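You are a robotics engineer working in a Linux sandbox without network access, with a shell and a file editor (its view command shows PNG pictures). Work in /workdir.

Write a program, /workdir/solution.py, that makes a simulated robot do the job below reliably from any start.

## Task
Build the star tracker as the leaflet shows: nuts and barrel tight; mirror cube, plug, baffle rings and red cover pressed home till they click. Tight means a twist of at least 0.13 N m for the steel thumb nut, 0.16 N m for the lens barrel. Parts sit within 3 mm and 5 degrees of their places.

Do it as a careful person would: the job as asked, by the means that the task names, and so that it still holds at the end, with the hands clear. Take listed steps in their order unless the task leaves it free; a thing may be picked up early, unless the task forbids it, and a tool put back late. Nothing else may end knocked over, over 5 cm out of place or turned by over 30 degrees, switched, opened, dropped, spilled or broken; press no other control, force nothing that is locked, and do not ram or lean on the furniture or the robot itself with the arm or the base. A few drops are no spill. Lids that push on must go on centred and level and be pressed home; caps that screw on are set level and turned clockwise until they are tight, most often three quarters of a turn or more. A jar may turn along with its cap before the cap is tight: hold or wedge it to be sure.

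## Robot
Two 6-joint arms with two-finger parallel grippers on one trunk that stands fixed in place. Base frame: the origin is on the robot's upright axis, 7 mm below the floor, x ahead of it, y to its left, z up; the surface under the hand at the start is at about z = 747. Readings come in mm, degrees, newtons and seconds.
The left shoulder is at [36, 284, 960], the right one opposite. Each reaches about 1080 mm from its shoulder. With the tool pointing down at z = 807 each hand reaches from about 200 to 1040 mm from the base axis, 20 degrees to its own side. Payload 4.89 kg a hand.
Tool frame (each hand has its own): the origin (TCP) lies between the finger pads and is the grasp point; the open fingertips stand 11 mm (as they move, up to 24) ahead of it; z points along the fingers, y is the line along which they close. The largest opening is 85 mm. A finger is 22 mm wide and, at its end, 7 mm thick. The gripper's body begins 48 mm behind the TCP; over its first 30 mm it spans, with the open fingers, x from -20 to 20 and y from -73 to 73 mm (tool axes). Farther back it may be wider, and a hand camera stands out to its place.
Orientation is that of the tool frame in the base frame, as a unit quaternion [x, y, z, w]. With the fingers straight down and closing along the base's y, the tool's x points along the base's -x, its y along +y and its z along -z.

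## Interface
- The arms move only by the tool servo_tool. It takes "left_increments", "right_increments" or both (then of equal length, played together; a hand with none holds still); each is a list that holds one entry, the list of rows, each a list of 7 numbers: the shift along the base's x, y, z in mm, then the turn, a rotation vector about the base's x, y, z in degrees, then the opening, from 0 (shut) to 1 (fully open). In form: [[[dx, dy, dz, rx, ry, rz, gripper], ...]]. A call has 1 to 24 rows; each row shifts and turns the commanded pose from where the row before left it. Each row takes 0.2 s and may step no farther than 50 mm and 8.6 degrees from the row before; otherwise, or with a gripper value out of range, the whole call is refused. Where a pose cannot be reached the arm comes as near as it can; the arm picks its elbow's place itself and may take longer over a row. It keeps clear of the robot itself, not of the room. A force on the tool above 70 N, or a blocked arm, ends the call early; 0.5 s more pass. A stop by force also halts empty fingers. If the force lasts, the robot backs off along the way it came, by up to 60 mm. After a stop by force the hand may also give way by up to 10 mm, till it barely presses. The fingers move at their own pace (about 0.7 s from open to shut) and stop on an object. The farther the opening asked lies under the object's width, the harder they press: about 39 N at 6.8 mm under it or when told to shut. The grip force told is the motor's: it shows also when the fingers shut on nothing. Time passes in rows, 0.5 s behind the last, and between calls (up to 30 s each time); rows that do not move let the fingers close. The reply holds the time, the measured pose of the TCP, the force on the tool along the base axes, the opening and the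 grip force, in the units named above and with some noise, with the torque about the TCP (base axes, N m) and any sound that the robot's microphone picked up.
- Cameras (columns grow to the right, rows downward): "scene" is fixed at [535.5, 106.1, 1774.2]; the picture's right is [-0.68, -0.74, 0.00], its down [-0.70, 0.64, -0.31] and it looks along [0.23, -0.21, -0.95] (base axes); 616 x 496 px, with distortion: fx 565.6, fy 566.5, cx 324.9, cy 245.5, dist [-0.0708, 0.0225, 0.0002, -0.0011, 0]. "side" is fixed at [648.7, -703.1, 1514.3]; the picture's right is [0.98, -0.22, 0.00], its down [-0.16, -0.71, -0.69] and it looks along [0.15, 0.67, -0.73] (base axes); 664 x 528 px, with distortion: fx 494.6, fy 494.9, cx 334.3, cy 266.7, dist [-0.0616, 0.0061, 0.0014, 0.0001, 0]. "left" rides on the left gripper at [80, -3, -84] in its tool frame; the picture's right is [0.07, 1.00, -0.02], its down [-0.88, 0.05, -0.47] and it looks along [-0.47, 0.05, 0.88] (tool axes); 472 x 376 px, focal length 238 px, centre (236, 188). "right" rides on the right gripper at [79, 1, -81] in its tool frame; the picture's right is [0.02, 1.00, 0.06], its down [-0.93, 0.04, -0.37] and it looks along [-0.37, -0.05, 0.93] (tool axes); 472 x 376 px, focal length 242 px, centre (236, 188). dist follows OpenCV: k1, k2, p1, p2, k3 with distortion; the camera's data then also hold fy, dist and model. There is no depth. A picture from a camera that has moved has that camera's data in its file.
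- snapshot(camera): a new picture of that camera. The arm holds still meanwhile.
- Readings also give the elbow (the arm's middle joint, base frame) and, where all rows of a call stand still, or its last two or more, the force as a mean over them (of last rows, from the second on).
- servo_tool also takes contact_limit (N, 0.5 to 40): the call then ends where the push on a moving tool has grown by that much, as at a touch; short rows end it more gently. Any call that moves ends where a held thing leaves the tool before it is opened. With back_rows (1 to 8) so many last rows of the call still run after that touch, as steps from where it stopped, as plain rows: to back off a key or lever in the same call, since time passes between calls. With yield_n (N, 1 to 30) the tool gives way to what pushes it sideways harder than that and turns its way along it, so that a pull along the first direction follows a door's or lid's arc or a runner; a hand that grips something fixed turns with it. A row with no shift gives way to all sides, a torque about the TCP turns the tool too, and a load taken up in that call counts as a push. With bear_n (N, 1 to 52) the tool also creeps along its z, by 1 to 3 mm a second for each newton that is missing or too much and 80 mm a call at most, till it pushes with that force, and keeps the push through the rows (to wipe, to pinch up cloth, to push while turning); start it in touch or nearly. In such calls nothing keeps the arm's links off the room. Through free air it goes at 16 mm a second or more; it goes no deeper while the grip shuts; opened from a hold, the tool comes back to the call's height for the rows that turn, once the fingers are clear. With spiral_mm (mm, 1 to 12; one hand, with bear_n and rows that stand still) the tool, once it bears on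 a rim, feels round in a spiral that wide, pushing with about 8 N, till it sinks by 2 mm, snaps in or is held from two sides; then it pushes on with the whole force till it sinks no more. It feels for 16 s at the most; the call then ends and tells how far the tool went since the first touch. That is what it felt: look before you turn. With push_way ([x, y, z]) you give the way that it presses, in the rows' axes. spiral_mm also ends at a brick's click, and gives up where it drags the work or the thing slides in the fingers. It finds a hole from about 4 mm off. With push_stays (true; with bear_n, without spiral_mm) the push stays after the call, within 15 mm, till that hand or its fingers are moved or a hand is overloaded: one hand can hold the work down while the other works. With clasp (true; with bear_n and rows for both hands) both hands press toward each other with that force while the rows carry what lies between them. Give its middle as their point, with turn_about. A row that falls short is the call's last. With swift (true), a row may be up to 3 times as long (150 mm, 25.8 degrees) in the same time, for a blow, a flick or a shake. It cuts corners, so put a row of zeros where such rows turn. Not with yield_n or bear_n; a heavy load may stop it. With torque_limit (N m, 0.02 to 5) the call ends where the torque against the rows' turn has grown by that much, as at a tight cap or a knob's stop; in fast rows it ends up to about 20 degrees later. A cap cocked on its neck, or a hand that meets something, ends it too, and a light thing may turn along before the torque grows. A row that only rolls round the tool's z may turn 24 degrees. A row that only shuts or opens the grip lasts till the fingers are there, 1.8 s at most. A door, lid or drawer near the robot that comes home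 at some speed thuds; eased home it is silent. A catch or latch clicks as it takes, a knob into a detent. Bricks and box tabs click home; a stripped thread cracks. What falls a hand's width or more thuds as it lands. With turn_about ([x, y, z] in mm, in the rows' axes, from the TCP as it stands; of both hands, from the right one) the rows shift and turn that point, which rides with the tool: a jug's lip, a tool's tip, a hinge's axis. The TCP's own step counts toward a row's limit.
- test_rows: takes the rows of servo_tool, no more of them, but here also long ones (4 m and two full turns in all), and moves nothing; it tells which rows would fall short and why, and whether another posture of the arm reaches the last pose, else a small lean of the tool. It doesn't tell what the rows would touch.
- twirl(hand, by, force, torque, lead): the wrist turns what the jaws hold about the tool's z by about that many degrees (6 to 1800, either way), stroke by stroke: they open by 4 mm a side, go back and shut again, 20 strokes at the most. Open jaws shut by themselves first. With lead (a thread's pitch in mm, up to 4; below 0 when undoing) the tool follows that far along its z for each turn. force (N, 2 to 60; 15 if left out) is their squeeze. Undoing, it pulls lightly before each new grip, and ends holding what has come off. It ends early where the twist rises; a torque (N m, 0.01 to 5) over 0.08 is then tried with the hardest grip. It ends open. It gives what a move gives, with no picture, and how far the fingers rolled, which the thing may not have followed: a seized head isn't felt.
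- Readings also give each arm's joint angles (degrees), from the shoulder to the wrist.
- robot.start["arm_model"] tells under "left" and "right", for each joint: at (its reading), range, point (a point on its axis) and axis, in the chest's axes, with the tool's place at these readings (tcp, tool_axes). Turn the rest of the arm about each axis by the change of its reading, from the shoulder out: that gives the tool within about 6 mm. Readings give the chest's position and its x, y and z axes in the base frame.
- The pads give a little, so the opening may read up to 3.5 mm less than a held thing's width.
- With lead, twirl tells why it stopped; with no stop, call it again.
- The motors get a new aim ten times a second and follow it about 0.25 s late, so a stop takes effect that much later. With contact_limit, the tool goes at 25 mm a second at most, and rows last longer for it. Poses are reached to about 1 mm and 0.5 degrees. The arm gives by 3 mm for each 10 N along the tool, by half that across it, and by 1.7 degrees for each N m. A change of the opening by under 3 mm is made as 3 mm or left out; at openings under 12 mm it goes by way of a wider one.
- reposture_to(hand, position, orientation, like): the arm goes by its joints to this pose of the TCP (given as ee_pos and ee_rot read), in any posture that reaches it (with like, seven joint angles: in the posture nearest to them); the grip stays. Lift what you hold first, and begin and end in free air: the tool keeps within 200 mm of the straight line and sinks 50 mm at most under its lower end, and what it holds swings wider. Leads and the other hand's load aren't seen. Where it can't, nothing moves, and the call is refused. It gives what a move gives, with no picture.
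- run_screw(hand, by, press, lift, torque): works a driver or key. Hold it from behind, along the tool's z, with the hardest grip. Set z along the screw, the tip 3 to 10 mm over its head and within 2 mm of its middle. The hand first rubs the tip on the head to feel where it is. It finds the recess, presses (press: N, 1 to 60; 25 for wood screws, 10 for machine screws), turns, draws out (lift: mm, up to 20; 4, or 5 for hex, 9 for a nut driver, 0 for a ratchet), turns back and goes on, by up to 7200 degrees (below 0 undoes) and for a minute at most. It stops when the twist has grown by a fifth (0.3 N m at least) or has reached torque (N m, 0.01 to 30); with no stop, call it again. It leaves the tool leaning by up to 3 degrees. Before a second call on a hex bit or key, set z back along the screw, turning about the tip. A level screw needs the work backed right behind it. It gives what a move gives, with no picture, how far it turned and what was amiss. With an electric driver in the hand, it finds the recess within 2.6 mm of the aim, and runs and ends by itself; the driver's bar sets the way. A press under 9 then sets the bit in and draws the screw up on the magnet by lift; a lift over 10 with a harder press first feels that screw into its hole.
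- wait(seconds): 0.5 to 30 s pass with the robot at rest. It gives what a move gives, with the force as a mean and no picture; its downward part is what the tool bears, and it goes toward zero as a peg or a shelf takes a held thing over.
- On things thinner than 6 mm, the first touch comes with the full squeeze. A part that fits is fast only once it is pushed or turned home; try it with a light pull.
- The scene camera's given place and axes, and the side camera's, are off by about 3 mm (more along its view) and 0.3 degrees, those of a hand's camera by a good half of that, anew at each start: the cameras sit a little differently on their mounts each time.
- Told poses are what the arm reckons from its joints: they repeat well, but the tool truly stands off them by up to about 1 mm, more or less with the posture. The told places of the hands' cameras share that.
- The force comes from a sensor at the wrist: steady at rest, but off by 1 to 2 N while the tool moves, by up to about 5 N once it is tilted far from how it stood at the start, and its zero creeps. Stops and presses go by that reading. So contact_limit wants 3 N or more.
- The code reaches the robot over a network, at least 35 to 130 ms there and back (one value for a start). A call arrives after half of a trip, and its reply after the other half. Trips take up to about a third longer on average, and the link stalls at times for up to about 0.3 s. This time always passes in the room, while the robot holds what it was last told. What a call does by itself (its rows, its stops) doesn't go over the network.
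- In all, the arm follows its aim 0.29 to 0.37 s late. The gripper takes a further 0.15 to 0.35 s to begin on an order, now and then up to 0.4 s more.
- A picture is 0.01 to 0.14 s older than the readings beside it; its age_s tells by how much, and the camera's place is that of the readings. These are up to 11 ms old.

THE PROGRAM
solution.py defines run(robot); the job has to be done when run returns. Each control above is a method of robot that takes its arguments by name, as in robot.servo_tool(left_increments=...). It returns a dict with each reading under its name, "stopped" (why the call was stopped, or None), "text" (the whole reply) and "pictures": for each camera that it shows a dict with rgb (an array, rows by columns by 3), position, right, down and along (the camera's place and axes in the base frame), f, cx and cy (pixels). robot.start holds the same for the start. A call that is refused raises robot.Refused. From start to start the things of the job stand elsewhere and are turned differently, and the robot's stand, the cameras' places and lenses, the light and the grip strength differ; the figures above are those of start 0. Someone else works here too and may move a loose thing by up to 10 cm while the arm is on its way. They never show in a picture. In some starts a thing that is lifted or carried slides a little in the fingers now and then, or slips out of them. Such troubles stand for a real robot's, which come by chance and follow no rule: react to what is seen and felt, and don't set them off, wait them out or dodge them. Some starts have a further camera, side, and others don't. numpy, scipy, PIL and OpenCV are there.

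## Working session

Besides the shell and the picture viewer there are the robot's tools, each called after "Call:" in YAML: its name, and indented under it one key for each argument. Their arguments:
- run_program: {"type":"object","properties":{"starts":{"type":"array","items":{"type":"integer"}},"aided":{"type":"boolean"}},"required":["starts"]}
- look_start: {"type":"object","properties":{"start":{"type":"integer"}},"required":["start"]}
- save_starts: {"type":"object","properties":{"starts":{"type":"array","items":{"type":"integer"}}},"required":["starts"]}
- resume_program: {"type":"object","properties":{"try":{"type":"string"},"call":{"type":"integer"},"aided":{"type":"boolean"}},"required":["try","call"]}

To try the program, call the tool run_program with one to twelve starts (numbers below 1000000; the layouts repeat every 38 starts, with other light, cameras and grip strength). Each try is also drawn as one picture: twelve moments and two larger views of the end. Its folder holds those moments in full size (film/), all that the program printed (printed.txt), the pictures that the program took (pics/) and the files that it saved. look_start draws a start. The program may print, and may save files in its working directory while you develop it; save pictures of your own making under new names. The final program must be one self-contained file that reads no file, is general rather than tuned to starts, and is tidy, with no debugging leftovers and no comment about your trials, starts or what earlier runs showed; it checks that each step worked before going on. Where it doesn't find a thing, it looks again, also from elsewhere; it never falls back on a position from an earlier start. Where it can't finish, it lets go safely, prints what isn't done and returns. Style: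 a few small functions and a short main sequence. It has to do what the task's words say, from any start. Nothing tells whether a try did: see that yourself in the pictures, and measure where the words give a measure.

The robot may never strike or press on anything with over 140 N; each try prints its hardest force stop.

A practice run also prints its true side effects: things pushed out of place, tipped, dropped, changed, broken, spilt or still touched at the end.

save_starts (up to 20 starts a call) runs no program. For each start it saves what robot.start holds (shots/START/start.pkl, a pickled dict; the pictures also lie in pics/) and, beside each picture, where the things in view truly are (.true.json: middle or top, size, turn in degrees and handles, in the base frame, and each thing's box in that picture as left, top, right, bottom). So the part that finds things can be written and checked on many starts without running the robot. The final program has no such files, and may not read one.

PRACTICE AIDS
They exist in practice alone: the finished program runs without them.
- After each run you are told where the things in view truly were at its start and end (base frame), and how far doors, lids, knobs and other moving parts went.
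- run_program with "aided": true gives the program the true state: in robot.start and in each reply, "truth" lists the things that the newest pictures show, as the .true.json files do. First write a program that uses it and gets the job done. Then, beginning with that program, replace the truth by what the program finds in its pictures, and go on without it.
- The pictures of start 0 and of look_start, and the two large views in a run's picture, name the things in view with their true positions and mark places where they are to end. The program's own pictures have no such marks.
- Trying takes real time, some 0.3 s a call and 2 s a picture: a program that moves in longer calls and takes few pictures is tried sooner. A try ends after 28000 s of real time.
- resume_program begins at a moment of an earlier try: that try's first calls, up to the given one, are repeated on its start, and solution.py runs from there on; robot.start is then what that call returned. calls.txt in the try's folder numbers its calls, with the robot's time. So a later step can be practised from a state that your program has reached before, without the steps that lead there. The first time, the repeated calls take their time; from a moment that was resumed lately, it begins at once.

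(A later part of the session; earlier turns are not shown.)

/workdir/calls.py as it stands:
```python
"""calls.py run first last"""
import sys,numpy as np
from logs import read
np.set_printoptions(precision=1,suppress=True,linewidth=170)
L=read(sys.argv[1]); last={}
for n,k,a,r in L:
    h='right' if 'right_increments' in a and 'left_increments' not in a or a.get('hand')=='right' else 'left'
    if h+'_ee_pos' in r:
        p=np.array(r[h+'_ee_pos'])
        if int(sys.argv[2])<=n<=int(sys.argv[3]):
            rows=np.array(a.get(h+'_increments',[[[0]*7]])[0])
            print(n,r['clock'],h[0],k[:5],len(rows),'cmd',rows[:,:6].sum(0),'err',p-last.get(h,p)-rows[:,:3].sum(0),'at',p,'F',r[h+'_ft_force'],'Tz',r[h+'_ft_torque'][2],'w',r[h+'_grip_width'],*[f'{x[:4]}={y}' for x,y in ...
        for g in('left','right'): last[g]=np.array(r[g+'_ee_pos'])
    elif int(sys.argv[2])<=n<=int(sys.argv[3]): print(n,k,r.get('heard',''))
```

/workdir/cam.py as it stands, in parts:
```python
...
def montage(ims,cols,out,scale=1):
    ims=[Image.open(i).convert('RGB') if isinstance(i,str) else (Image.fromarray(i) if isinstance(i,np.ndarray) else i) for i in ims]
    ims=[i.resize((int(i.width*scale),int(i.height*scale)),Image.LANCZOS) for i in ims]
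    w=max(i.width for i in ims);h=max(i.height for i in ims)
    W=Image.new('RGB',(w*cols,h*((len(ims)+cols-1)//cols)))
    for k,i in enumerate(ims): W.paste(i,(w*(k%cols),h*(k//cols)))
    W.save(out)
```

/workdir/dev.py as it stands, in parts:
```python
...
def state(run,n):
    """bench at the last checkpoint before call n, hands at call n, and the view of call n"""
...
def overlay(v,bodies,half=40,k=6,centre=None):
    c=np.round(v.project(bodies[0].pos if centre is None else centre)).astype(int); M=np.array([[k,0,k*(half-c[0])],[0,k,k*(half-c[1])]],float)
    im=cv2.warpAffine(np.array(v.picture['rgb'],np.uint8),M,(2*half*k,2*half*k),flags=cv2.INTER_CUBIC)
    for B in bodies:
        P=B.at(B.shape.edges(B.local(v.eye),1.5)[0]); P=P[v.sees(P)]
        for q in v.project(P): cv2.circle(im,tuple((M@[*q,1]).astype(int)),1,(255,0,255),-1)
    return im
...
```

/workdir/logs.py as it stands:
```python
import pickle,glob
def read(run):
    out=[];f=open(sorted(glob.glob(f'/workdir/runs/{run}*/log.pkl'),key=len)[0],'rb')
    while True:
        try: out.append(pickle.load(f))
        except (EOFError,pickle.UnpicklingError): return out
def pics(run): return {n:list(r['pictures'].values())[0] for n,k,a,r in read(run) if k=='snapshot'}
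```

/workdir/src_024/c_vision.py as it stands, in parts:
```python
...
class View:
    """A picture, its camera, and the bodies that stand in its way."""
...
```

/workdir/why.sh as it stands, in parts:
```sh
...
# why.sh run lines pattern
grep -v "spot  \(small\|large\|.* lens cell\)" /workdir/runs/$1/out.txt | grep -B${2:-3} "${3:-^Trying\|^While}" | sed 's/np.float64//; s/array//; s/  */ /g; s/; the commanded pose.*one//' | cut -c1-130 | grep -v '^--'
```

Call:
run_program:
  starts: [125,126,127,129,130,131,132,133,134,135,136,137]

```text
start 125: the program ran to its end; ended at 1166 s after 564 calls; force stops 0; side effects: none; picture: runs/024_start125/film.png
truly, at the start (base frame, mm): tracker housing middle [895.0, 44.0, 767.0], turned 102.0 degrees; detector board middle [937.0, 245.0, 747.0], turned 35.0 degrees; lens mount middle [834.0, 362.0, 750.0], turned -54.0 degrees; purple lens cell middle [833.0, 252.0, 748.0], turned 120.0 degrees; green lens cell middle [776.0, 349.0, 748.0], turned 75.0 degrees; blue lens cell middle [872.0, 227.0, 748.0], turned 12.0 degrees; red lens cell middle [791.0, 296.0, 748.0], turned -156.0 degrees; steel thumb nut middle [790.0, 169.0, 750.0], turned -5.0 degrees; steel thumb nut middle [789.0, 200.0, 750.0], turned -7.0 degrees; lens barrel middle [791.0, -211.0, 770.0], turned -10.0 degrees; smallest baffle ring middle [794.0, -283.0, 751.0], turned 17.0 degrees; small baffle ring middle [896.0, -363.0, 751.0], turned 126.0 degrees; large baffle ring middle [903.0, -293.0, 751.0], turned 36.0 degrees; largest baffle ring middle [894.0, -195.0, 751.0], turned 103.0 degrees; baffle cover middle [770.0, -359.0, 748.0], turned 48.0 degrees; mirror cube middle [706.0, 261.0, 749.0], turned -25.0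 degrees
truly, at the end (base frame, mm): tracker housing middle [765.0, -14.0, 767.0], turned 176.0 degrees; detector board middle [765.0, -14.0, 776.0], turned -4.0 degrees; lens mount middle [764.0, -14.0, 783.0], turned -4.0 degrees; purple lens cell middle [764.0, -14.0, 795.0], turned 116.0 degrees; green lens cell middle [765.0, -14.0, 806.0], turned 70.0 degrees; blue lens cell middle [765.0, -14.0, 816.0], turned 7.0 degrees; red lens cell middle [765.0, -14.0, 826.0], turned -160.0 degrees; steel thumb nut middle [729.0, -11.0, 794.0], turned 20.0 degrees; steel thumb nut middle [800.0, -16.0, 794.0], turned 79.0 degrees; lens barrel middle [764.0, -14.0, 814.0], turned 35.0 degrees; smallest baffle ring middle [764.0, -14.0, 848.0], turned 12.0 degrees; small baffle ring middle [764.0, -14.0, 863.0], turned -165.0 degrees; large baffle ring middle [764.0, -14.0, 878.0], turned 33.0 degrees; largest baffle ring middle [764.0, -14.0, 893.0], turned 99.0 degrees; baffle cover middle [764.0, -14.0, 905.0], turned 119.0 degrees; mirror cube middle [828.0, -18.0, 773.0], turned -3.0 degrees
fingers met something beside the lens mount | The star tracker is built. |

start 126: the program ran to its end; ended at 14 s after 12 calls; force stops 0; side effects: none; picture: runs/024_start126/film.png
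truly, at the start (base frame, mm): tracker housing middle [730.0, 106.0, 771.0], turned -153.0 degrees; detector board middle [907.0, 252.0, 750.0], turned 147.0 degrees; lens mount middle [877.0, 412.0, 753.0], turned 82.0 degrees; purple lens cell middle [815.0, 261.0, 751.0], turned 106.0 degrees; green lens cell middle [811.0, 472.0, 751.0], turned -35.0 degrees; blue lens cell middle [792.0, 375.0, 751.0], turned 129.0 degrees; red lens cell middle [790.0, 307.0, 751.0], turned 125.0 degrees; steel thumb nut middle [737.0, 273.0, 752.0], turned 148.0 degrees; steel thumb nut middle [710.0, 294.0, 752.0], turned -175.0 degrees; lens barrel middle [812.0, -73.0, 773.0], turned 36.0 degrees; smallest baffle ring middle [817.0, -150.0, 754.0], turned 33.0 degrees; small baffle ring middle [924.0, -176.0, 754.0], turned -101.0 degrees; large baffle ring middle [838.0, -262.0, 754.0], turned 124.0 degrees; largest baffle ring middle [943.0, -265.0, 754.0], turned 11.0 degrees; baffle cover middle [950.0, -65.0, 751.0], turned -26.0 degrees; mirror cube middle [736.0, 400.0, 752.0], turned -80.0 degrees
truly, at the end (base frame, mm): tracker housing middle [730.0, 106.0, 771.0], turned -153.0 degrees; detector board middle [907.0, 252.0, 750.0], turned 147.0 degrees; lens mount middle [877.0, 412.0, 753.0], turned 82.0 degrees; purple lens cell middle [815.0, 261.0, 751.0], turned 106.0 degrees; green lens cell middle [811.0, 472.0, 751.0], turned -35.0 degrees; blue lens cell middle [792.0, 375.0, 751.0], turned 129.0 degrees; red lens cell middle [790.0, 307.0, 751.0], turned 125.0 degrees; steel thumb nut middle [737.0, 273.0, 752.0], turned 148.0 degrees; steel thumb nut middle [710.0, 294.0, 752.0], turned -175.0 degrees; lens barrel middle [812.0, -73.0, 773.0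], turned 36.0 degrees; smallest baffle ring middle [817.0, -150.0, 754.0], turned 33.0 degrees; small baffle ring middle [924.0, -176.0, 754.0], turned -101.0 degrees; large baffle ring middle [838.0, -262.0, 754.0], turned 124.0 degrees; largest baffle ring middle [943.0, -265.0, 754.0], turned 11.0 degrees; baffle cover middle [950.0, -65.0, 751.0], turned -26.0 degrees; mirror cube middle [736.0, 400.0, 752.0], turned -80.0 degrees
  return _methods._mean(a, axis=axis, dtype=dtype,
  ret = ret.dtype.type(ret / rcount)
solution.py:747: RuntimeWarning: overflow encountered in multiply
  return cv2.distanceTransform((~mask).astype(np.uint8), cv2.DIST_L2, 5) * self.CELL
housing cannot be seen | housing cannot be seen | housing cannot be seen | housing cannot be seen | housing cannot be seen | housing cannot be seen | housing cannot be seen | housing cannot be seen | housing cannot be seen | housing cannot be seen | Not done: detector board, lens mount, far thumb nut, near thumb nut, plug, mirror cube, purple lens cell, green lens cell, blue lens cell, red lens ce |

start 127: the program ran to its end; ended at 1000 s after 522 calls; force stops 0; side effects: none; picture: runs/024_start127/film.png
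truly, at the start (base frame, mm): tracker housing middle [770.0, -59.0, 770.0], turned -33.0 degrees; detector board middle [939.0, 103.0, 748.0], turned -95.0 degrees; lens mount middle [986.0, 203.0, 751.0], turned 79.0 degrees; purple lens cell middle [934.0, 297.0, 749.0], turned 117.0 degrees; green lens cell middle [934.0, 237.0, 749.0], turned 106.0 degrees; blue lens cell middle [900.0, 177.0, 749.0], turned 63.0 degrees; red lens cell middle [869.0, 114.0, 749.0], turned -23.0 degrees; steel thumb nut middle [816.0, 104.0, 750.0], turned 112.0 degrees; steel thumb nut middle [802.0, 173.0, 750.0], turned 134.0 degrees; lens barrel middle [704.0, -265.0, 772.0], turned -94.0 degrees; smallest baffle ring middle [866.0, -403.0, 752.0], turned -139.0 degrees; small baffle ring middle [735.0, -339.0, 752.0], turned -109.0 degrees; large baffle ring middle [769.0, -426.0, 752.0], turned -179.0 degrees; largest baffle ring middle [878.0, -322.0, 752.0], turned -82.0 degrees; baffle cover middle [829.0, -271.0, 749.0], turned 12.0 degrees; mirror cube middle [856.0, 238.0, 750.0], turned 45.0 degrees
truly, at the end (base frame, mm): tracker housing middle [764.0, -32.0, 770.0], turned 173.0 degrees; detector board middle [764.0, -32.0, 779.0], turned 173.0 degrees; lens mount middle [763.0, -31.0, 787.0], turned -7.0 degrees; purple lens cell middle [764.0, -31.0, 800.0], turned 35.0 degrees; green lens cell middle [764.0, -31.0, 811.0], turned 100.0 degrees; blue lens cell middle [764.0, -31.0, 822.0], turned 57.0 degrees; red lens cell middle [764.0, -31.0, 833.0], turned -30.0 degrees; steel thumb nut middle [726.0, -27.0, 798.0], turned -134.0 degrees; steel thumb nut middle [801.0, -36.0, 798.0], turned -110.0 degrees; lens barrel middle [763.0, -31.0, 820.0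], turned 81.0 degrees; smallest baffle ring middle [763.0, -31.0, 856.0], turned -147.0 degrees; small baffle ring middle [763.0, -31.0, 872.0], turned -116.0 degrees; large baffle ring middle [763.0, -31.0, 888.0], turned -171.0 degrees; largest baffle ring middle [763.0, -31.0, 904.0], turned -90.0 degrees; baffle cover middle [763.0, -31.0, 917.0], turned 4.0 degrees; mirror cube middle [831.0, -39.0, 776.0], turned 83.0 degrees
The star tracker is built. |

start 129: the program ran to its end; ended at 1049 s after 526 calls; force stops 0; side effects: none; picture: runs/024_start129/film.png
truly, at the start (base frame, mm): tracker housing middle [724.0, -29.0, 771.0], turned 156.0 degrees; detector board middle [987.0, 189.0, 749.0], turned 144.0 degrees; lens mount middle [1007.0, 293.0, 752.0], turned -122.0 degrees; purple lens cell middle [899.0, 153.0, 750.0], turned 12.0 degrees; green lens cell middle [937.0, 349.0, 750.0], turned 125.0 degrees; blue lens cell middle [915.0, 221.0, 750.0], turned -69.0 degrees; red lens cell middle [929.0, 282.0, 750.0], turned 163.0 degrees; steel thumb nut middle [814.0, 157.0, 752.0], turned -178.0 degrees; steel thumb nut middle [836.0, 217.0, 752.0], turned -14.0 degrees; lens barrel middle [757.0, -214.0, 773.0], turned 116.0 degrees; smallest baffle ring middle [826.0, -374.0, 753.0], turned 104.0 degrees; small baffle ring middle [867.0, -245.0, 753.0], turned -36.0 degrees; large baffle ring middle [709.0, -355.0, 753.0], turned -40.0 degrees; largest baffle ring middle [828.0, -308.0, 753.0], turned -151.0 degrees; baffle cover middle [745.0, -278.0, 750.0], turned -175.0 degrees; mirror cube middle [861.0, 289.0, 751.0], turned 152.0 degrees
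truly, at the end (base frame, mm): tracker housing middle [766.0, -26.0, 771.0], turned 165.0 degrees; detector board middle [766.0, -25.0, 780.0], turned -15.0 degrees; lens mount middle [766.0, -26.0, 788.0], turned 164.0 degrees; purple lens cell middle [766.0, -26.0, 801.0], turned 102.0 degrees; green lens cell middle [766.0, -26.0, 812.0], turned 37.0 degrees; blue lens cell middle [766.0, -27.0, 823.0], turned -69.0 degrees; red lens cell middle [766.0, -27.0, 834.0], turned 147.0 degrees; steel thumb nut middle [729.0, -16.0, 800.0], turned -141.0 degrees; steel thumb nut middle [802.0, -36.0, 800.0], turned 50.0 degrees; lens barrel middle [766.0, -26.0, 822.0], turned -143.0 degrees; smallest baffle ring middle [766.0, -26.0, 857.0], turned 43.0 degrees; small baffle ring middle [766.0, -26.0, 874.0], turned -50.0 degrees; large baffle ring middle [766.0, -26.0, 890.0], turned -41.0 degrees; largest baffle ring middle [766.0, -26.0, 906.0], turned -152.0 degrees; baffle cover middle [766.0, -26.0, 919.0], turned 169.0 degrees; mirror cube middle [831.0, -43.0, 777.0], turned 165.0 degrees
fingers missed the mirror cube | The star tracker is built. |

start 130: the program ran to its end; ended at 976 s after 493 calls; force stops 0; side effects: none; picture: runs/024_start130/film.png
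truly, at the start (base frame, mm): tracker housing middle [698.0, 22.0, 766.0], turned 27.0 degrees; detector board middle [802.0, 156.0, 746.0], turned 25.0 degrees; lens mount middle [897.0, 241.0, 749.0], turned -115.0 degrees; purple lens cell middle [811.0, 295.0, 747.0], turned 25.0 degrees; green lens cell middle [737.0, 192.0, 747.0], turned -71.0 degrees; blue lens cell middle [856.0, 332.0, 747.0], turned -33.0 degrees; red lens cell middle [768.0, 244.0, 747.0], turned 130.0 degrees; steel thumb nut middle [674.0, 249.0, 748.0], turned -19.0 degrees; steel thumb nut middle [732.0, 259.0, 748.0], turned -57.0 degrees; lens barrel middle [784.0, -218.0, 768.0], turned -113.0 degrees; smallest baffle ring middle [868.0, -396.0, 749.0], turned -51.0 degrees; small baffle ring middle [789.0, -373.0, 749.0], turned -56.0 degrees; large baffle ring middle [791.0, -277.0, 749.0], turned -147.0 degrees; largest baffle ring middle [906.0, -284.0, 749.0], turned 105.0 degrees; baffle cover middle [905.0, -210.0, 747.0], turned -108.0 degrees; mirror cube middle [772.0, 302.0, 748.0], turned -115.0 degrees
truly, at the end (base frame, mm): tracker housing middle [746.0, -59.0, 766.0], turned 179.0 degrees; detector board middle [746.0, -60.0, 775.0], turned -1.0 degrees; lens mount middle [746.0, -59.0, 782.0], turned 179.0 degrees; purple lens cell middle [746.0, -59.0, 795.0], turned 24.0 degrees; green lens cell middle [746.0, -59.0, 805.0], turned -86.0 degrees; blue lens cell middle [746.0, -59.0, 815.0], turned -34.0 degrees; red lens cell middle [746.0, -59.0, 826.0], turned 130.0 degrees; steel thumb nut middle [710.0, -59.0, 793.0], turned 99.0 degrees; steel thumb nut middle [782.0, -60.0, 793.0], turned 64.0 degrees; lens barrel middle [746.0, -59.0, 814.0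], turned -68.0 degrees; smallest baffle ring middle [746.0, -59.0, 848.0], turned -52.0 degrees; small baffle ring middle [746.0, -59.0, 863.0], turned -57.0 degrees; large baffle ring middle [746.0, -59.0, 878.0], turned -149.0 degrees; largest baffle ring middle [746.0, -59.0, 893.0], turned 104.0 degrees; baffle cover middle [746.0, -59.0, 906.0], turned -154.0 degrees; mirror cube middle [810.0, -61.0, 772.0], turned -91.0 degrees
The star tracker is built. |

start 131: the program ran to its end; ended at 936 s after 478 calls; force stops 0; side effects: none; picture: runs/024_start131/film.png
truly, at the start (base frame, mm): tracker housing middle [710.0, 90.0, 773.0], turned 95.0 degrees; detector board middle [893.0, 254.0, 751.0], turned -77.0 degrees; lens mount middle [915.0, 415.0, 754.0], turned -88.0 degrees; purple lens cell middle [813.0, 326.0, 752.0], turned -165.0 degrees; green lens cell middle [830.0, 398.0, 752.0], turned -134.0 degrees; blue lens cell middle [802.0, 258.0, 752.0], turned -116.0 degrees; red lens cell middle [857.0, 443.0, 752.0], turned -73.0 degrees; steel thumb nut middle [711.0, 275.0, 754.0], turned -138.0 degrees; steel thumb nut middle [720.0, 328.0, 754.0], turned -129.0 degrees; lens barrel middle [758.0, -77.0, 775.0], turned 24.0 degrees; smallest baffle ring middle [868.0, -245.0, 755.0], turned 120.0 degrees; small baffle ring middle [900.0, -194.0, 755.0], turned -49.0 degrees; large baffle ring middle [757.0, -183.0, 755.0], turned -55.0 degrees; largest baffle ring middle [785.0, -243.0, 755.0], turned 100.0 degrees; baffle cover middle [891.0, -102.0, 752.0], turned 13.0 degrees; mirror cube middle [772.0, 382.0, 753.0], turned -71.0 degrees
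truly, at the end (base frame, mm): tracker housing middle [729.0, 57.0, 773.0], turned 173.0 degrees; detector board middle [728.0, 57.0, 782.0], turned -7.0 degrees; lens mount middle [728.0, 57.0, 789.0], turned 173.0 degrees; purple lens cell middle [728.0, 57.0, 802.0], turned -173.0 degrees; green lens cell middle [728.0, 56.0, 813.0], turned -156.0 degrees; blue lens cell middle [728.0, 56.0, 824.0], turned 162.0 degrees; red lens cell middle [728.0, 56.0, 834.0], turned -80.0 degrees; steel thumb nut middle [692.0, 62.0, 801.0], turned 95.0 degrees; steel thumb nut middle [765.0, 53.0, 801.0], turned 108.0 degrees; lens barrel middle [728.0, 57.0, 822.0], turned -140.0 degrees; smallest baffle ring middle [728.0, 57.0, 857.0], turned 98.0 degrees; small baffle ring middle [728.0, 57.0, 873.0], turned -56.0 degrees; large baffle ring middle [728.0, 57.0, 889.0], turned -47.0 degrees; largest baffle ring middle [728.0, 57.0, 905.0], turned 93.0 degrees; baffle cover middle [728.0, 57.0, 917.0], turned 5.0 degrees; mirror cube middle [795.0, 49.0, 779.0], turned -7.0 degrees
The star tracker is built. |

start 132: the program ran to its end; ended at 1208 s after 604 calls; force stops 0; side effects: none; picture: runs/024_start132/film.png
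truly, at the start (base frame, mm): tracker housing middle [935.0, -280.0, 764.0], turned 47.0 degrees; detector board middle [1023.0, -4.0, 743.0], turned -50.0 degrees; lens mount middle [976.0, 118.0, 746.0], turned -77.0 degrees; purple lens cell middle [908.0, 169.0, 744.0], turned -96.0 degrees; green lens cell middle [892.0, 91.0, 744.0], turned 128.0 degrees; blue lens cell middle [937.0, -25.0, 744.0], turned 160.0 degrees; red lens cell middle [927.0, 38.0, 744.0], turned 44.0 degrees; steel thumb nut middle [849.0, -67.0, 745.0], turned 174.0 degrees; steel thumb nut middle [864.0, 18.0, 745.0], turned 51.0 degrees; lens barrel middle [751.0, -468.0, 765.0], turned -27.0 degrees; smallest baffle ring middle [884.0, -650.0, 746.0], turned -60.0 degrees; small baffle ring middle [779.0, -543.0, 746.0], turned 0.0 degrees; large baffle ring middle [773.0, -619.0, 746.0], turned 33.0 degrees; largest baffle ring middle [858.0, -454.0, 746.0], turned -64.0 degrees; baffle cover middle [871.0, -529.0, 744.0], turned -170.0 degrees; mirror cube middle [813.0, 73.0, 745.0], turned 108.0 degrees
truly, at the end (base frame, mm): tracker housing middle [764.0, -144.0, 764.0], turned 132.0 degrees; detector board middle [764.0, -144.0, 772.0], turned -48.0 degrees; lens mount middle [764.0, -144.0, 780.0], turned -48.0 degrees; purple lens cell middle [764.0, -144.0, 792.0], turned -69.0 degrees; green lens cell middle [765.0, -144.0, 802.0], turned 95.0 degrees; blue lens cell middle [765.0, -144.0, 813.0], turned 128.0 degrees; red lens cell middle [765.0, -144.0, 823.0], turned 11.0 degrees; steel thumb nut middle [789.0, -171.0, 791.0], turned 177.0 degrees; steel thumb nut middle [740.0, -117.0, 791.0], turned 77.0 degrees; lens barrel middle [764.0, -144.0, 811.0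], turned -3.0 degrees; smallest baffle ring middle [764.0, -144.0, 846.0], turned -48.0 degrees; small baffle ring middle [764.0, -144.0, 861.0], turned -17.0 degrees; large baffle ring middle [764.0, -144.0, 876.0], turned 15.0 degrees; largest baffle ring middle [764.0, -144.0, 892.0], turned -96.0 degrees; baffle cover middle [764.0, -144.0, 904.0], turned 172.0 degrees; mirror cube middle [808.0, -192.0, 769.0], turned 43.0 degrees
fingers missed the lens mount | plug is not where it seemed to be | The star tracker is built. |

start 133: the program ran to its end; ended at 1025 s after 515 calls; force stops 0; side effects: none; picture: runs/024_start133/film.png
truly, at the start (base frame, mm): tracker housing middle [752.0, 38.0, 777.0], turned 147.0 degrees; detector board middle [941.0, 220.0, 757.0], turned 19.0 degrees; lens mount middle [922.0, 323.0, 759.0], turned -43.0 degrees; purple lens cell middle [841.0, 378.0, 758.0], turned -138.0 degrees; green lens cell middle [852.0, 221.0, 758.0], turned -90.0 degrees; blue lens cell middle [873.0, 169.0, 758.0], turned -98.0 degrees; red lens cell middle [838.0, 294.0, 758.0], turned 74.0 degrees; steel thumb nut middle [780.0, 148.0, 759.0], turned -109.0 degrees; steel thumb nut middle [784.0, 196.0, 759.0], turned 132.0 degrees; lens barrel middle [751.0, -173.0, 779.0], turned -89.0 degrees; smallest baffle ring middle [875.0, -379.0, 760.0], turned 26.0 degrees; small baffle ring middle [905.0, -213.0, 760.0], turned -141.0 degrees; large baffle ring middle [744.0, -258.0, 760.0], turned 19.0 degrees; largest baffle ring middle [737.0, -334.0, 760.0], turned -14.0 degrees; baffle cover middle [901.0, -282.0, 758.0], turned 138.0 degrees; mirror cube middle [758.0, 285.0, 759.0], turned -81.0 degrees
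truly, at the end (base frame, mm): tracker housing middle [745.0, -36.0, 777.0], turned 162.0 degrees; detector board middle [745.0, -36.0, 786.0], turned -17.0 degrees; lens mount middle [745.0, -36.0, 793.0], turned -18.0 degrees; purple lens cell middle [745.0, -36.0, 805.0], turned -81.0 degrees; green lens cell middle [745.0, -36.0, 816.0], turned -92.0 degrees; blue lens cell middle [745.0, -36.0, 826.0], turned -40.0 degrees; red lens cell middle [745.0, -36.0, 836.0], turned 56.0 degrees; steel thumb nut middle [711.0, -25.0, 804.0], turned -151.0 degrees; steel thumb nut middle [779.0, -47.0, 804.0], turned 94.0 degrees; lens barrel middle [745.0, -36.0, 825.0], turned -157.0 degrees; smallest baffle ring middle [745.0, -36.0, 858.0], turned -52.0 degrees; small baffle ring middle [745.0, -36.0, 873.0], turned -160.0 degrees; large baffle ring middle [745.0, -36.0, 888.0], turned 0.0 degrees; largest baffle ring middle [745.0, -36.0, 903.0], turned -18.0 degrees; baffle cover middle [745.0, -36.0, 916.0], turned 119.0 degrees; mirror cube middle [805.0, -55.0, 783.0], turned -108.0 degrees
The star tracker is built. |

start 134: the program ran to its end; ended at 1019 s after 526 calls; force stops 0; side effects: none; picture: runs/024_start134/film.png
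truly, at the start (base frame, mm): tracker housing middle [872.0, 18.0, 777.0], turned -29.0 degrees; detector board middle [965.0, 229.0, 755.0], turned -112.0 degrees; lens mount middle [975.0, 341.0, 758.0], turned -111.0 degrees; purple lens cell middle [892.0, 209.0, 756.0], turned -47.0 degrees; green lens cell middle [881.0, 273.0, 756.0], turned -115.0 degrees; blue lens cell middle [885.0, 414.0, 756.0], turned -99.0 degrees; red lens cell middle [895.0, 328.0, 756.0], turned -1.0 degrees; steel thumb nut middle [797.0, 253.0, 758.0], turned -114.0 degrees; steel thumb nut middle [811.0, 297.0, 758.0], turned -67.0 degrees; lens barrel middle [763.0, -203.0, 779.0], turned 47.0 degrees; smallest baffle ring middle [751.0, -284.0, 759.0], turned -136.0 degrees; small baffle ring middle [899.0, -375.0, 759.0], turned -25.0 degrees; large baffle ring middle [765.0, -377.0, 759.0], turned -68.0 degrees; largest baffle ring middle [912.0, -220.0, 759.0], turned 98.0 degrees; baffle cover middle [892.0, -302.0, 756.0], turned 93.0 degrees; mirror cube middle [832.0, 335.0, 757.0], turned 96.0 degrees
truly, at the end (base frame, mm): tracker housing middle [774.0, 7.0, 777.0], turned 179.0 degrees; detector board middle [774.0, 7.0, 786.0], turned 179.0 degrees; lens mount middle [774.0, 7.0, 794.0], turned 179.0 degrees; purple lens cell middle [774.0, 7.0, 807.0], turned -122.0 degrees; green lens cell middle [774.0, 8.0, 817.0], turned -116.0 degrees; blue lens cell middle [774.0, 7.0, 828.0], turned -174.0 degrees; red lens cell middle [774.0, 7.0, 839.0], turned -2.0 degrees; steel thumb nut middle [736.0, 8.0, 805.0], turned -179.0 degrees; steel thumb nut middle [811.0, 7.0, 805.0], turned -131.0 degrees; lens barrel middle [774.0, 7.0, 827.0], turned 2.0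 degrees; smallest baffle ring middle [774.0, 7.0, 863.0], turned -137.0 degrees; small baffle ring middle [774.0, 7.0, 879.0], turned -26.0 degrees; large baffle ring middle [774.0, 7.0, 894.0], turned 22.0 degrees; largest baffle ring middle [774.0, 7.0, 910.0], turned 98.0 degrees; baffle cover middle [774.0, 7.0, 923.0], turned 92.0 degrees; mirror cube middle [841.0, 7.0, 783.0], turned 90.0 degrees
left  row 14 (left hand): the held thing left the tool | The star tracker is built. |

start 135: the program ran to its end; ended at 1526 s after 692 calls; force stops 0; side effects: none; picture: runs/024_start135/film.png
truly, at the start (base frame, mm): tracker housing middle [739.0, 127.0, 762.0], turned -44.0 degrees; detector board middle [882.0, 418.0, 741.0], turned 123.0 degrees; lens mount middle [813.0, 509.0, 744.0], turned -65.0 degrees; purple lens cell middle [795.0, 385.0, 742.0], turned 73.0 degrees; green lens cell middle [841.0, 356.0, 742.0], turned -59.0 degrees; blue lens cell middle [751.0, 437.0, 742.0], turned 30.0 degrees; red lens cell middle [760.0, 490.0, 742.0], turned 114.0 degrees; steel thumb nut middle [779.0, 287.0, 743.0], turned -132.0 degrees; steel thumb nut middle [743.0, 342.0, 743.0], turned 103.0 degrees; lens barrel middle [786.0, -74.0, 764.0], turned 65.0 degrees; smallest baffle ring middle [949.0, -162.0, 745.0], turned -38.0 degrees; small baffle ring middle [871.0, 1.0, 745.0], turned -52.0 degrees; large baffle ring middle [917.0, -97.0, 745.0], turned -114.0 degrees; largest baffle ring middle [874.0, -220.0, 745.0], turned -156.0 degrees; baffle cover middle [840.0, -142.0, 742.0], turned 90.0 degrees; mirror cube middle [698.0, 411.0, 743.0], turned -119.0 degrees
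truly, at the end (base frame, mm): tracker housing middle [767.0, 48.0, 762.0], turned -151.0 degrees; detector board middle [767.0, 48.0, 770.0], turned -151.0 degrees; lens mount middle [767.0, 48.0, 778.0], turned 29.0 degrees; purple lens cell middle [767.0, 48.0, 790.0], turned 86.0 degrees; green lens cell middle [767.0, 48.0, 801.0], turned -46.0 degrees; blue lens cell middle [767.0, 49.0, 811.0], turned 28.0 degrees; red lens cell middle [767.0, 48.0, 822.0], turned 112.0 degrees; steel thumb nut middle [735.0, 31.0, 789.0], turned -103.0 degrees; steel thumb nut middle [799.0, 66.0, 789.0], turned 121.0 degrees; lens barrel middle [767.0, 48.0, 810.0], turned -7.0 degrees; smallest baffle ring middle [767.0, 48.0, 844.0], turned -10.0 degrees; small baffle ring middle [767.0, 48.0, 860.0], turned -143.0 degrees; large baffle ring middle [767.0, 48.0, 875.0], turned -100.0 degrees; largest baffle ring middle [767.0, 48.0, 890.0], turned -113.0 degrees; baffle cover middle [767.0, 48.0, 903.0], turned 104.0 degrees; mirror cube middle [824.0, 79.0, 768.0], turned -61.0 degrees
fingers met something beside the lens mount | fingers met something beside the plug | fingers met something beside the plug | fingers missed the mirror cube | The star tracker is built. |

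start 136: the program ran to its end; ended at 954 s after 487 calls; force stops 0; side effects: none; picture: runs/024_start136/film.png
truly, at the start (base frame, mm): tracker housing middle [667.0, -45.0, 774.0], turned 83.0 degrees; detector board middle [827.0, 176.0, 753.0], turned 89.0 degrees; lens mount middle [784.0, 308.0, 756.0], turned -94.0 degrees; purple lens cell middle [708.0, 299.0, 754.0], turned -78.0 degrees; green lens cell middle [728.0, 140.0, 754.0], turned 82.0 degrees; blue lens cell middle [744.0, 187.0, 754.0], turned 19.0 degrees; red lens cell middle [714.0, 239.0, 754.0], turned 67.0 degrees; steel thumb nut middle [650.0, 116.0, 756.0], turned 164.0 degrees; steel thumb nut middle [661.0, 183.0, 756.0], turned 120.0 degrees; lens barrel middle [762.0, -223.0, 776.0], turned -66.0 degrees; smallest baffle ring middle [713.0, -259.0, 757.0], turned 51.0 degrees; small baffle ring middle [763.0, -430.0, 757.0], turned -96.0 degrees; large baffle ring middle [680.0, -329.0, 757.0], turned 16.0 degrees; largest baffle ring middle [832.0, -355.0, 757.0], turned 160.0 degrees; baffle cover middle [848.0, -275.0, 754.0], turned 166.0 degrees; mirror cube middle [625.0, 215.0, 755.0], turned -128.0 degrees
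truly, at the end (base frame, mm): tracker housing middle [729.0, -47.0, 774.0], turned 173.0 degrees; detector board middle [729.0, -47.0, 783.0], turned 173.0 degrees; lens mount middle [728.0, -47.0, 790.0], turned 173.0 degrees; purple lens cell middle [729.0, -48.0, 802.0], turned -85.0 degrees; green lens cell middle [729.0, -48.0, 813.0], turned 44.0 degrees; blue lens cell middle [729.0, -48.0, 823.0], turned 12.0 degrees; red lens cell middle [729.0, -48.0, 834.0], turned 60.0 degrees; steel thumb nut middle [693.0, -43.0, 801.0], turned 176.0 degrees; steel thumb nut middle [765.0, -51.0, 801.0], turned 122.0 degrees; lens barrel middle [728.0, -47.0, 822.0], turned -53.0 degrees; smallest baffle ring middle [728.0, -47.0, 856.0], turned 44.0 degrees; small baffle ring middle [728.0, -47.0, 872.0], turned -147.0 degrees; large baffle ring middle [728.0, -47.0, 887.0], turned 9.0 degrees; largest baffle ring middle [728.0, -47.0, 902.0], turned 154.0 degrees; baffle cover middle [728.0, -47.0, 915.0], turned 159.0 degrees; mirror cube middle [793.0, -55.0, 780.0], turned -97.0 degrees
The star tracker is built. |

start 137: the program ran to its end; ended at 3119 s after 1128 calls; force stops 0; side effects: none; picture: runs/024_start137/film.png
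truly, at the start (base frame, mm): tracker housing middle [704.0, -127.0, 768.0], turned -14.0 degrees; detector board middle [872.0, 32.0, 747.0], turned 68.0 degrees; lens mount middle [965.0, 113.0, 750.0], turned -129.0 degrees; purple lens cell middle [889.0, 135.0, 748.0], turned 140.0 degrees; green lens cell middle [906.0, 200.0, 748.0], turned -4.0 degrees; blue lens cell middle [791.0, 47.0, 748.0], turned -134.0 degrees; red lens cell middle [823.0, 92.0, 748.0], turned -31.0 degrees; steel thumb nut middle [724.0, 130.0, 749.0], turned -126.0 degrees; steel thumb nut middle [754.0, 138.0, 749.0], turned -59.0 degrees; lens barrel middle [734.0, -325.0, 770.0], turned 13.0 degrees; smallest baffle ring middle [808.0, -539.0, 751.0], turned -79.0 degrees; small baffle ring middle [701.0, -413.0, 751.0], turned -55.0 degrees; large baffle ring middle [852.0, -349.0, 751.0], turned -152.0 degrees; largest baffle ring middle [687.0, -522.0, 751.0], turned -172.0 degrees; baffle cover middle [864.0, -435.0, 748.0], turned -31.0 degrees; mirror cube middle [826.0, 228.0, 749.0], turned 175.0 degrees
truly, at the end (base frame, mm): tracker housing middle [713.0, -77.0, 768.0], turned 170.0 degrees; lens mount middle [713.0, -77.0, 785.0], turned 169.0 degrees; red lens cell middle [713.0, -76.0, 831.0], turned -27.0 degrees; steel thumb nut middle [750.0, -84.0, 797.0], turned -5.0 degrees; steel thumb nut middle [676.0, -70.0, 797.0], turned 60.0 degrees; lens barrel middle [713.0, -77.0, 818.0], turned 140.0 degrees; smallest baffle ring middle [819.0, -134.0, 778.0], turned -61.0 degrees; small baffle ring middle [819.0, -134.0, 762.0], turned -85.0 degrees; large baffle ring middle [819.0, -134.0, 746.0], turned 72.0 degrees; largest baffle ring middle [984.0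, -186.0, 746.0], turned 163.0 degrees; baffle cover middle [864.0, -435.0, 748.0], turned -31.0 degrees; mirror cube middle [779.0, -89.0, 774.0], turned 170.0 degrees; shorting plug middle [696.0, -35.0, 759.0], turned 170.0 degrees; blue kit tray middle [788.0, -435.0, 742.0], turned -102.0 degrees
largest baffle ring is not home | fingers missed the largest baffle ring | largest baffle ring cannot be seen | largest baffle ring cannot be seen | largest baffle ring is out of reach | largest baffle ring cannot be seen | fingers missed the largest baffle ring | largest baffle ring cannot be seen | largest baffle ring cannot be seen | largest baffle ring cannot be seen | Not done: largest baffle ring, red cover |
```

```bash
cd /workdir; sed -n '/===== smallest/,/fingers missed/p' runs/024_start137/out.txt | grep -v "spot\|plan_grasp" | sed 's/np.float64//; s/array//; s/  */ /g' | cut -c1-130; python3 - <<'EOF'
import glob,cv2,numpy as np
from cam import montage
f=sorted(glob.glob('runs/024_start126/pics/*.png')); print(f[:6])
ims=[cv2.resize(cv2.imread(x)[...,::-1],(472,376)) for x in [f[0],[g for g in f if 'scene' in g][1]]]
montage(ims,3,'v/b.png',1)
EOF
```

```text
[388 813s] ===== smallest baffle ring 15:55:35 cpu 41
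[394 825s] seize smallest baffle ring [ 807.3 -538.7 740.3]/-14.8 right c0.0 [ 807.3 -538.7 771.4] [ 0. 0. -15.] o12 True -> r[ 80
[397 832s] best check_load [714.2 -76.6 873.3]/-2.6/L1 d [0. 0.3 0.1] [-0.2 -0.6 -0. ] sup 0.75
[397 832s] best check_load [714.2 -76.6 873.3]/-2.6/L1 d [0. 0.3 0.1] [-0.1 -0.7 -0. ] sup 0.75
[400 836s] line_up r[713.7 -75.6 884.8]w44.6 [-0. -0. -1.] -> [713.7 -75.7 875.2] 
[402 840s] press r[714. -75.8 879.8]w44.6 8 -> [-2.3 -1.7 8.3] [0.03, 0.05, 0.03]
[403 848s] press r[712.1 -76.6 877. ]w44.6 20 {'spiral_mm': 3} -> [ 0.4 -0.3 2. ] [0.06, 0.04, -0.01]
[404 850s] press r[712.4 -76.6 876.8]w44.6 18 -> [-3.3 -1.7 16.5] [-0.03, 0.11, 0.02]
[405 852s] press r[712.8 -76.6 873.1]w44.3 27 -> [-3.4 -3.9 24.2] [-0.1, 0.02, -0.05]
[411 861s] press r[713.5 -77.2 888.9]w32.4 27 -> [-3.5 -0.8 27.7] [0.0, 0.21, 0.0]
[412 863s] HEARD snap
[412 863s] press r[713.2 -77.5 888.2]w31.3 36 -> [-5.3 -2.5 36.6] [-0.04, 0.38, 0.0]
[413 865s] press_home r[712.7 -77.1 901.9]w35.3 smallest baffle ring -> 1.57 
[413 865s] ===== small baffle ring 15:56:55 cpu 43
[419 876s] seize small baffle ring [ 700.6 -413.4 740.3]/-15.2 right c0.0 [ 700.6 -413.4 770.9] [ 0. 0. -15.] o12 True -> r[ 700.7
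[422 882s] best check_load [713.2 -75.7 885.6]/-11.5/L3 d [-0. 0. -2.9] [ 0.6 2.4 -0. ] sup 0.47
[422 882s] best check_load [713.2 -75.8 883.7]/-11.5/L2 d [-0. -0.1 -4.9] [0.5 1.3 0. ] sup 0.79
[425 886s] line_up r[713.4 -77.3 903.2]w48.2 [-0. -0. -1.] -> [713. -76.9 894.6] 
[427 890s] press r[712.9 -76.9 896.7]w48.2 8 -> [-0.3 0. 5.1] [0.01, 0.01, 0.0]
[428 892s] press r[713. -76.8 896.5]w48.2 18 -> [-3.2 -1.6 17.5] [0.01, 0.04, -0.01]
[429 894s] press r[713.6 -76.9 892.3]w48.2 27 -> [-4.4 -1.8 23.1] [-0.08, 0.0, -0.03]
[435 904s] press r[713.7 -76.6 904.5]w34.6 27 -> [-3. -0.2 27.5] [-0.12, 0.12, -0.01]
[436 906s] HEARD snap
[436 906s] press r[713.4 -77.1 903.8]w34.6 36 -> [-4.5 -0.5 35.7] [-0.17, 0.24, 0.01]
[437 907s] press_home r[713.4 -77.3 917.7]w39.2 small baffle ring -> 1.38 
[437 907s] ===== large baffle ring 15:57:51 cpu 45
[443 919s] seize large baffle ring [ 851.3 -349.2 740.3]/45.0 right c0.4 [ 851.3 -349.2 770.2] [ 0. 0. 45.] o12 True -> r[ 851.6 -
[446 925s] best check_load [712.5 -76.8 904.8]/-10.9/L1 d [ 0. 0.1 -0.3] [-0.2 -0.6 -0. ] sup 0.76
[446 925s] best check_load [712.5 -76.8 904.8]/-10.9/L1 d [ 0. 0.1 -0.3] [-0.2 -0.8 -0. ] sup 0.75
[449 930s] line_up r[711.9 -77.2 913.6]w52.6 [-0. -0. -1.] -> [712.6 -76.8 904.7] 
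[451 933s] press r[712.7 -76.7 906.9]w52.6 8 -> [-0.8 -0.2 7.3] [-0.04, 0.06, 0.02]
[452 935s] press r[712.6 -76.7 906.8]w52.6 18 -> [ 0.2 -0.9 16.4] [-0.08, 0.05, -0.02]
[453 937s] press r[712.9 -76.8 903.8]w52.6 27 -> [-0.9 -1.4 25.3] [-0.12, 0.01, -0.01]
[459 947s] HEARD snap, pop
[459 947s] press r[713. -76.7 913.5]w41.0 27 -> [-2.5 0.8 14.6] [-0.09, 0.01, -0.01]
[460 948s] press_home r[713. -77. 933.8]w44.6 large baffle ring -> 1.64 
[460 948s] ===== largest baffle ring 15:58:44 cpu 46
[466 960s] seize largest baffle ring [ 686.8 -522.6 740.3]/-90.3 right c0.6 [ 686.8 -522.6 769.2] [ 0. 0. -90.] o12 True -> r[ 687
[469 967s] best check_load [713.5 -77.4 919.8]/-10.8/L2 d [ 0. 0.2 -1.3] [ 0.5 2.6 -0. ] sup 0.73
[469 967s] best check_load [713.5 -77.4 919.9]/-10.8/L1 d [ 0. 0.2 -1.2] [-0.3 -0.5 0. ] sup 0.74
[472 972s] line_up r[711.9 -76.2 929.4]w56.5 [-0. -0. -1.] -> [712.1 -76.4 920.2] 
[474 976s] press r[711.7 -75.7 922.5]w56.9 8 -> [0.3 1.5 6. ] [0.1, -0.1, -0.01]
[475 978s] press r[711.6 -75.6 922.4]w56.9 18 -> [-2. 0.5 17.6] [0.1, 0.04, 0.02]
[476 980s] press r[711.8 -75.5 922.2]w56.9 27 -> [-3.5 -0.1 25.4] [0.05, 0.04, 0.06]
[477 982s] press r[712.6 -75. 914.6]w56.5 36 -> [-3.8 2.5 33.3] [0.11, 0.03, 0.07]
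[483 990s] press_home r[712.5 -75.5 944.1]w47.2 largest baffle ring -> -5.40 
Trying again: the largest baffle ring is not home
[494 1012s] examine largest baffle ring [ 686.8 -522.6 740.3] -> 0.22 [ 676.8 -520.3 760.3]/-8.2/L62 
[504 1044s] examine largest baffle ring [ 860. -430.2 740.3] -> 0.55 [ 976. -327. 783.3]/154.9/L133 
[510 1071s] HEARD thud
[513 1075s] examine largest baffle ring [ 742.8 -127.8 736. ] -> 0.21 [734.8 -67.4 736.9]/-0.2/L7 
[523 1113s] examine largest baffle ring [ 863.4 -416. 740.3] -> 0.31 [ 982.6 -334.4 779. ]/153.1/L126 
[532 1144s] examine largest baffle ring [ 823.8 -158.2 736. ] -> 0.38 [ 825.6 -127.7 754.8]/-8.3/L43 
[541 1175s] examine largest baffle ring [ 783.5 -430. 736. ] -> 0.24 [ 866.1 -434.3 746.1]/-0.7/L21 
[551 1209s] examine largest baffle ring [862.6 129.8 736. ] -> 0.08 [746.9 71.6 790.3]/162.4/L121 
Trying again: the fingers missed the largest baffle ring
['runs/024_start126/pics/000_left.png', 'runs/024_start126/pics/000_right.png', 'runs/024_start126/pics/000_scene.png', 'runs/024_start126/pics/000_side.png', 'runs/024_start126/pics/004_scene.png', 'runs/024_start126/pics/005_scene.png']
```

View /workdir/v/b.png

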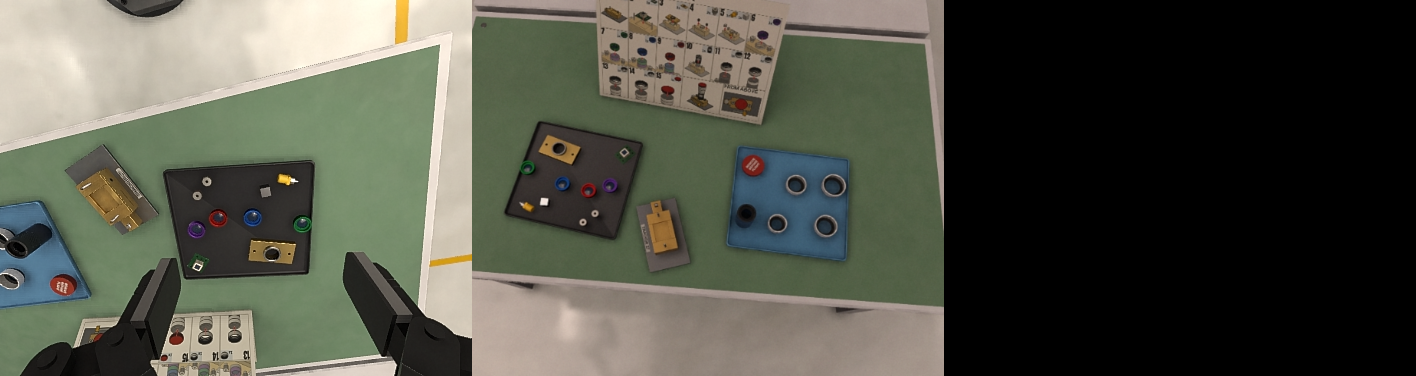

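```bash
cd /workdir && python3 calls.py 024_start137 452 460 | cut -c1-160; grep -l "HEARD.*pop" runs/0*/out.txt; for f in $(grep -l "HEARD.*pop" runs/0[12]*/out.txt | grep -v 137); do grep -B3 -A1 "HEARD.*pop" $f | cut -c1-130; done; cat > /tmp/t.py <<'EOF'
exec(open('dev.py').read())
ims=[]
for n in (446,469):
    b,h,v=state('024_start137',n); ims.append(overlay(v,[],half=80,k=3,centre=np.array([713,-77,865.])))
from logs import read
for n,k,a,r in read('024_start137'):
    if k=='snapshot' and a['camera'] in('scene','side') and 480<n<500:
        v=View(r['pictures'][a['camera']]); ims.append(overlay(v,[],half=60,k=4,centre=np.array([713,-77,835.])))
montage(ims,3,'v/b.png',1)
EOF
python3 /tmp/t.py
```

```text
452 935.2 r servo 6 cmd [0. 0. 0. 0. 0. 0.] err [-0.1  0.  -0.1] at [712.6 -76.7 906.8] F [0.2, -0.9, 16.4] Tz -0.02 w 52.6 bear=18  
453 937.2 r servo 6 cmd [0. 0. 0. 0. 0. 0.] err [ 0.3 -0.1 -3. ] at [712.9 -76.8 903.8] F [-0.9, -1.4, 25.3] Tz -0.01 w 52.6 bear=27  
454 938.1 r servo 1 cmd [ 0.   0.  12.2  0.   0.   0. ] err [ -0.4  -0.2 -11.7] at [712.5 -77.  904.2] F [2.8, 0.1, 2.9] Tz -0.01 w 52.6  
455 939.5 r servo 1 cmd [0. 0. 0. 0. 0. 0.] err [-0.7  0.9 -1. ] at [711.8 -76.1 903.2] F [-0.5, 0.0, 0.7] Tz 0.01 w 61.2  
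456 940.9 r servo 3 cmd [ 0.8 -1.  23.1 -0.  -0.  -0. ] err [ 0.5 -0.7  0.4] at [713.1 -77.8 926.7] F [-0.4, 0.2, -0.2] Tz -0.03 w 61.2  
457 942.3 r servo 1 cmd [0. 0. 0. 0. 0. 0.] err [-0.2  0.1 -0.1] at [712.9 -77.7 926.6] F [-0.5, 0.3, -0.1] Tz -0.03 w 39.2  
458 944.0 r servo 7 cmd [ -0.3   0.6 -12.3  -0.   -0.   -0. ] err [ 0.4 -0.5  6.6] at [713.  -77.6 920.9] F [-0.2, -0.3, 1.2] Tz 0.0 w 39.2 cont=4.0 stopped in 
459 946.6 r servo 6 cmd [0. 0. 0. 0. 0. 0.] err [ 0.   0.9 -7.4] at [713.  -76.7 913.5] F [-2.5, 0.8, 14.6] Tz -0.01 w 41.0 bear=27  snap, pop
460 948.0 r servo 3 cmd [ 0.   0.  27.1 -0.  -0.  -0. ] err [ 0.  -0.3 -6.9] at [713.  -77.  933.8] F [0.0, -0.2, -0.9] Tz -0.03 w 44.6  
runs/016_start3/out.txt
runs/016_start6/out.txt
runs/017_start58/out.txt
runs/023_start120/out.txt
runs/024_start137/out.txt
[475 888s] press r[751.8 -34.5 899.2]w48.8 8  ->  [-1.9 -2.6  7.2] [0.17, 0.06, 0.03]
[476 898s] press r[750.1 -33.3 896.8]w48.8 20 {'spiral_mm': 3} ->  [ 1.2 -3.2  1.9] [-0.04, 0.12, -0.03]
[477 900s] press r[750.5 -33.9 896.1]w48.8 18  ->  [-2.4 -6.5 16.3] [-0.06, 0.17, -0.01]
[478 902s] HEARD snap, pop
[478 902s] press r[751.  -34.2 891.8]w48.8 27  ->  [-4.7 -9.  25.7] [0.09, 0.17, 0.02]
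[503 995s] best check_load [765.7 -26.5 928.5]/15.5 d [0.2 0.2 0.1] [ 0.1 -0.5 -0. ] sup 0.76
[506 999s] line_up  r[765.4 -27.  936.8]w55.1 [-0. -0. -1.]  -> [764.9 -26.8 928.2] 
[508 1002s] press r[765.  -26.7 932.7]w55.1 8  ->  [-3.6 -0.7  7.5] [-0.05, -0.15, 0.02]
[509 1007s] HEARD pop, snap
[509 1007s] press r[765.1 -27.1 927.9]w55.1 20 {'spiral_mm': 3} ->  [-0.3 -0.4  0.6] [0.11, -0.06, 0.04]
[470 891s] best check_load [775.9   8.9 929.1]/-10.1 d [ 0.1  0.4 -0. ] [-0.2 -0.4 -0. ] sup 0.53
[473 894s] line_up  r[776.5   9.8 937.3]w56.4 [-0. -0. -1.]  -> [775.7   9.7 928.4] 
[475 898s] press r[776.2   9.5 932.8]w56.4 8  ->  [-2.5 -2.2  6.6] [0.18, -0.12, 0.0]
[476 914s] HEARD pop
[476 914s] press r[775.1   8.2 931.3]w56.4 20 {'spiral_mm': 3} ->  [1.9 5.  7.5] [0.31, -0.24, 0.01]
[467 914s] best check_load [761.4 -23.6 929.5]/14.8 d [-0.   0.1  0. ] [-0.2  0.  -0. ] sup 0.76
[470 919s] line_up  r[762.  -23.4 937.5]w55.1 [-0. -0. -1.]  -> [761.3 -23.7 928.5] 
[472 922s] press r[761.8 -23.4 932.6]w55.1 8  ->  [-1.8 -0.8  6.1] [0.02, -0.05, 0.03]
[473 939s] HEARD pop
[473 939s] press r[761.6 -24.9 930.6]w55.1 20 {'spiral_mm': 3} ->  [-0.8  1.6  7.2] [0.13, -0.04, 0.0]
```

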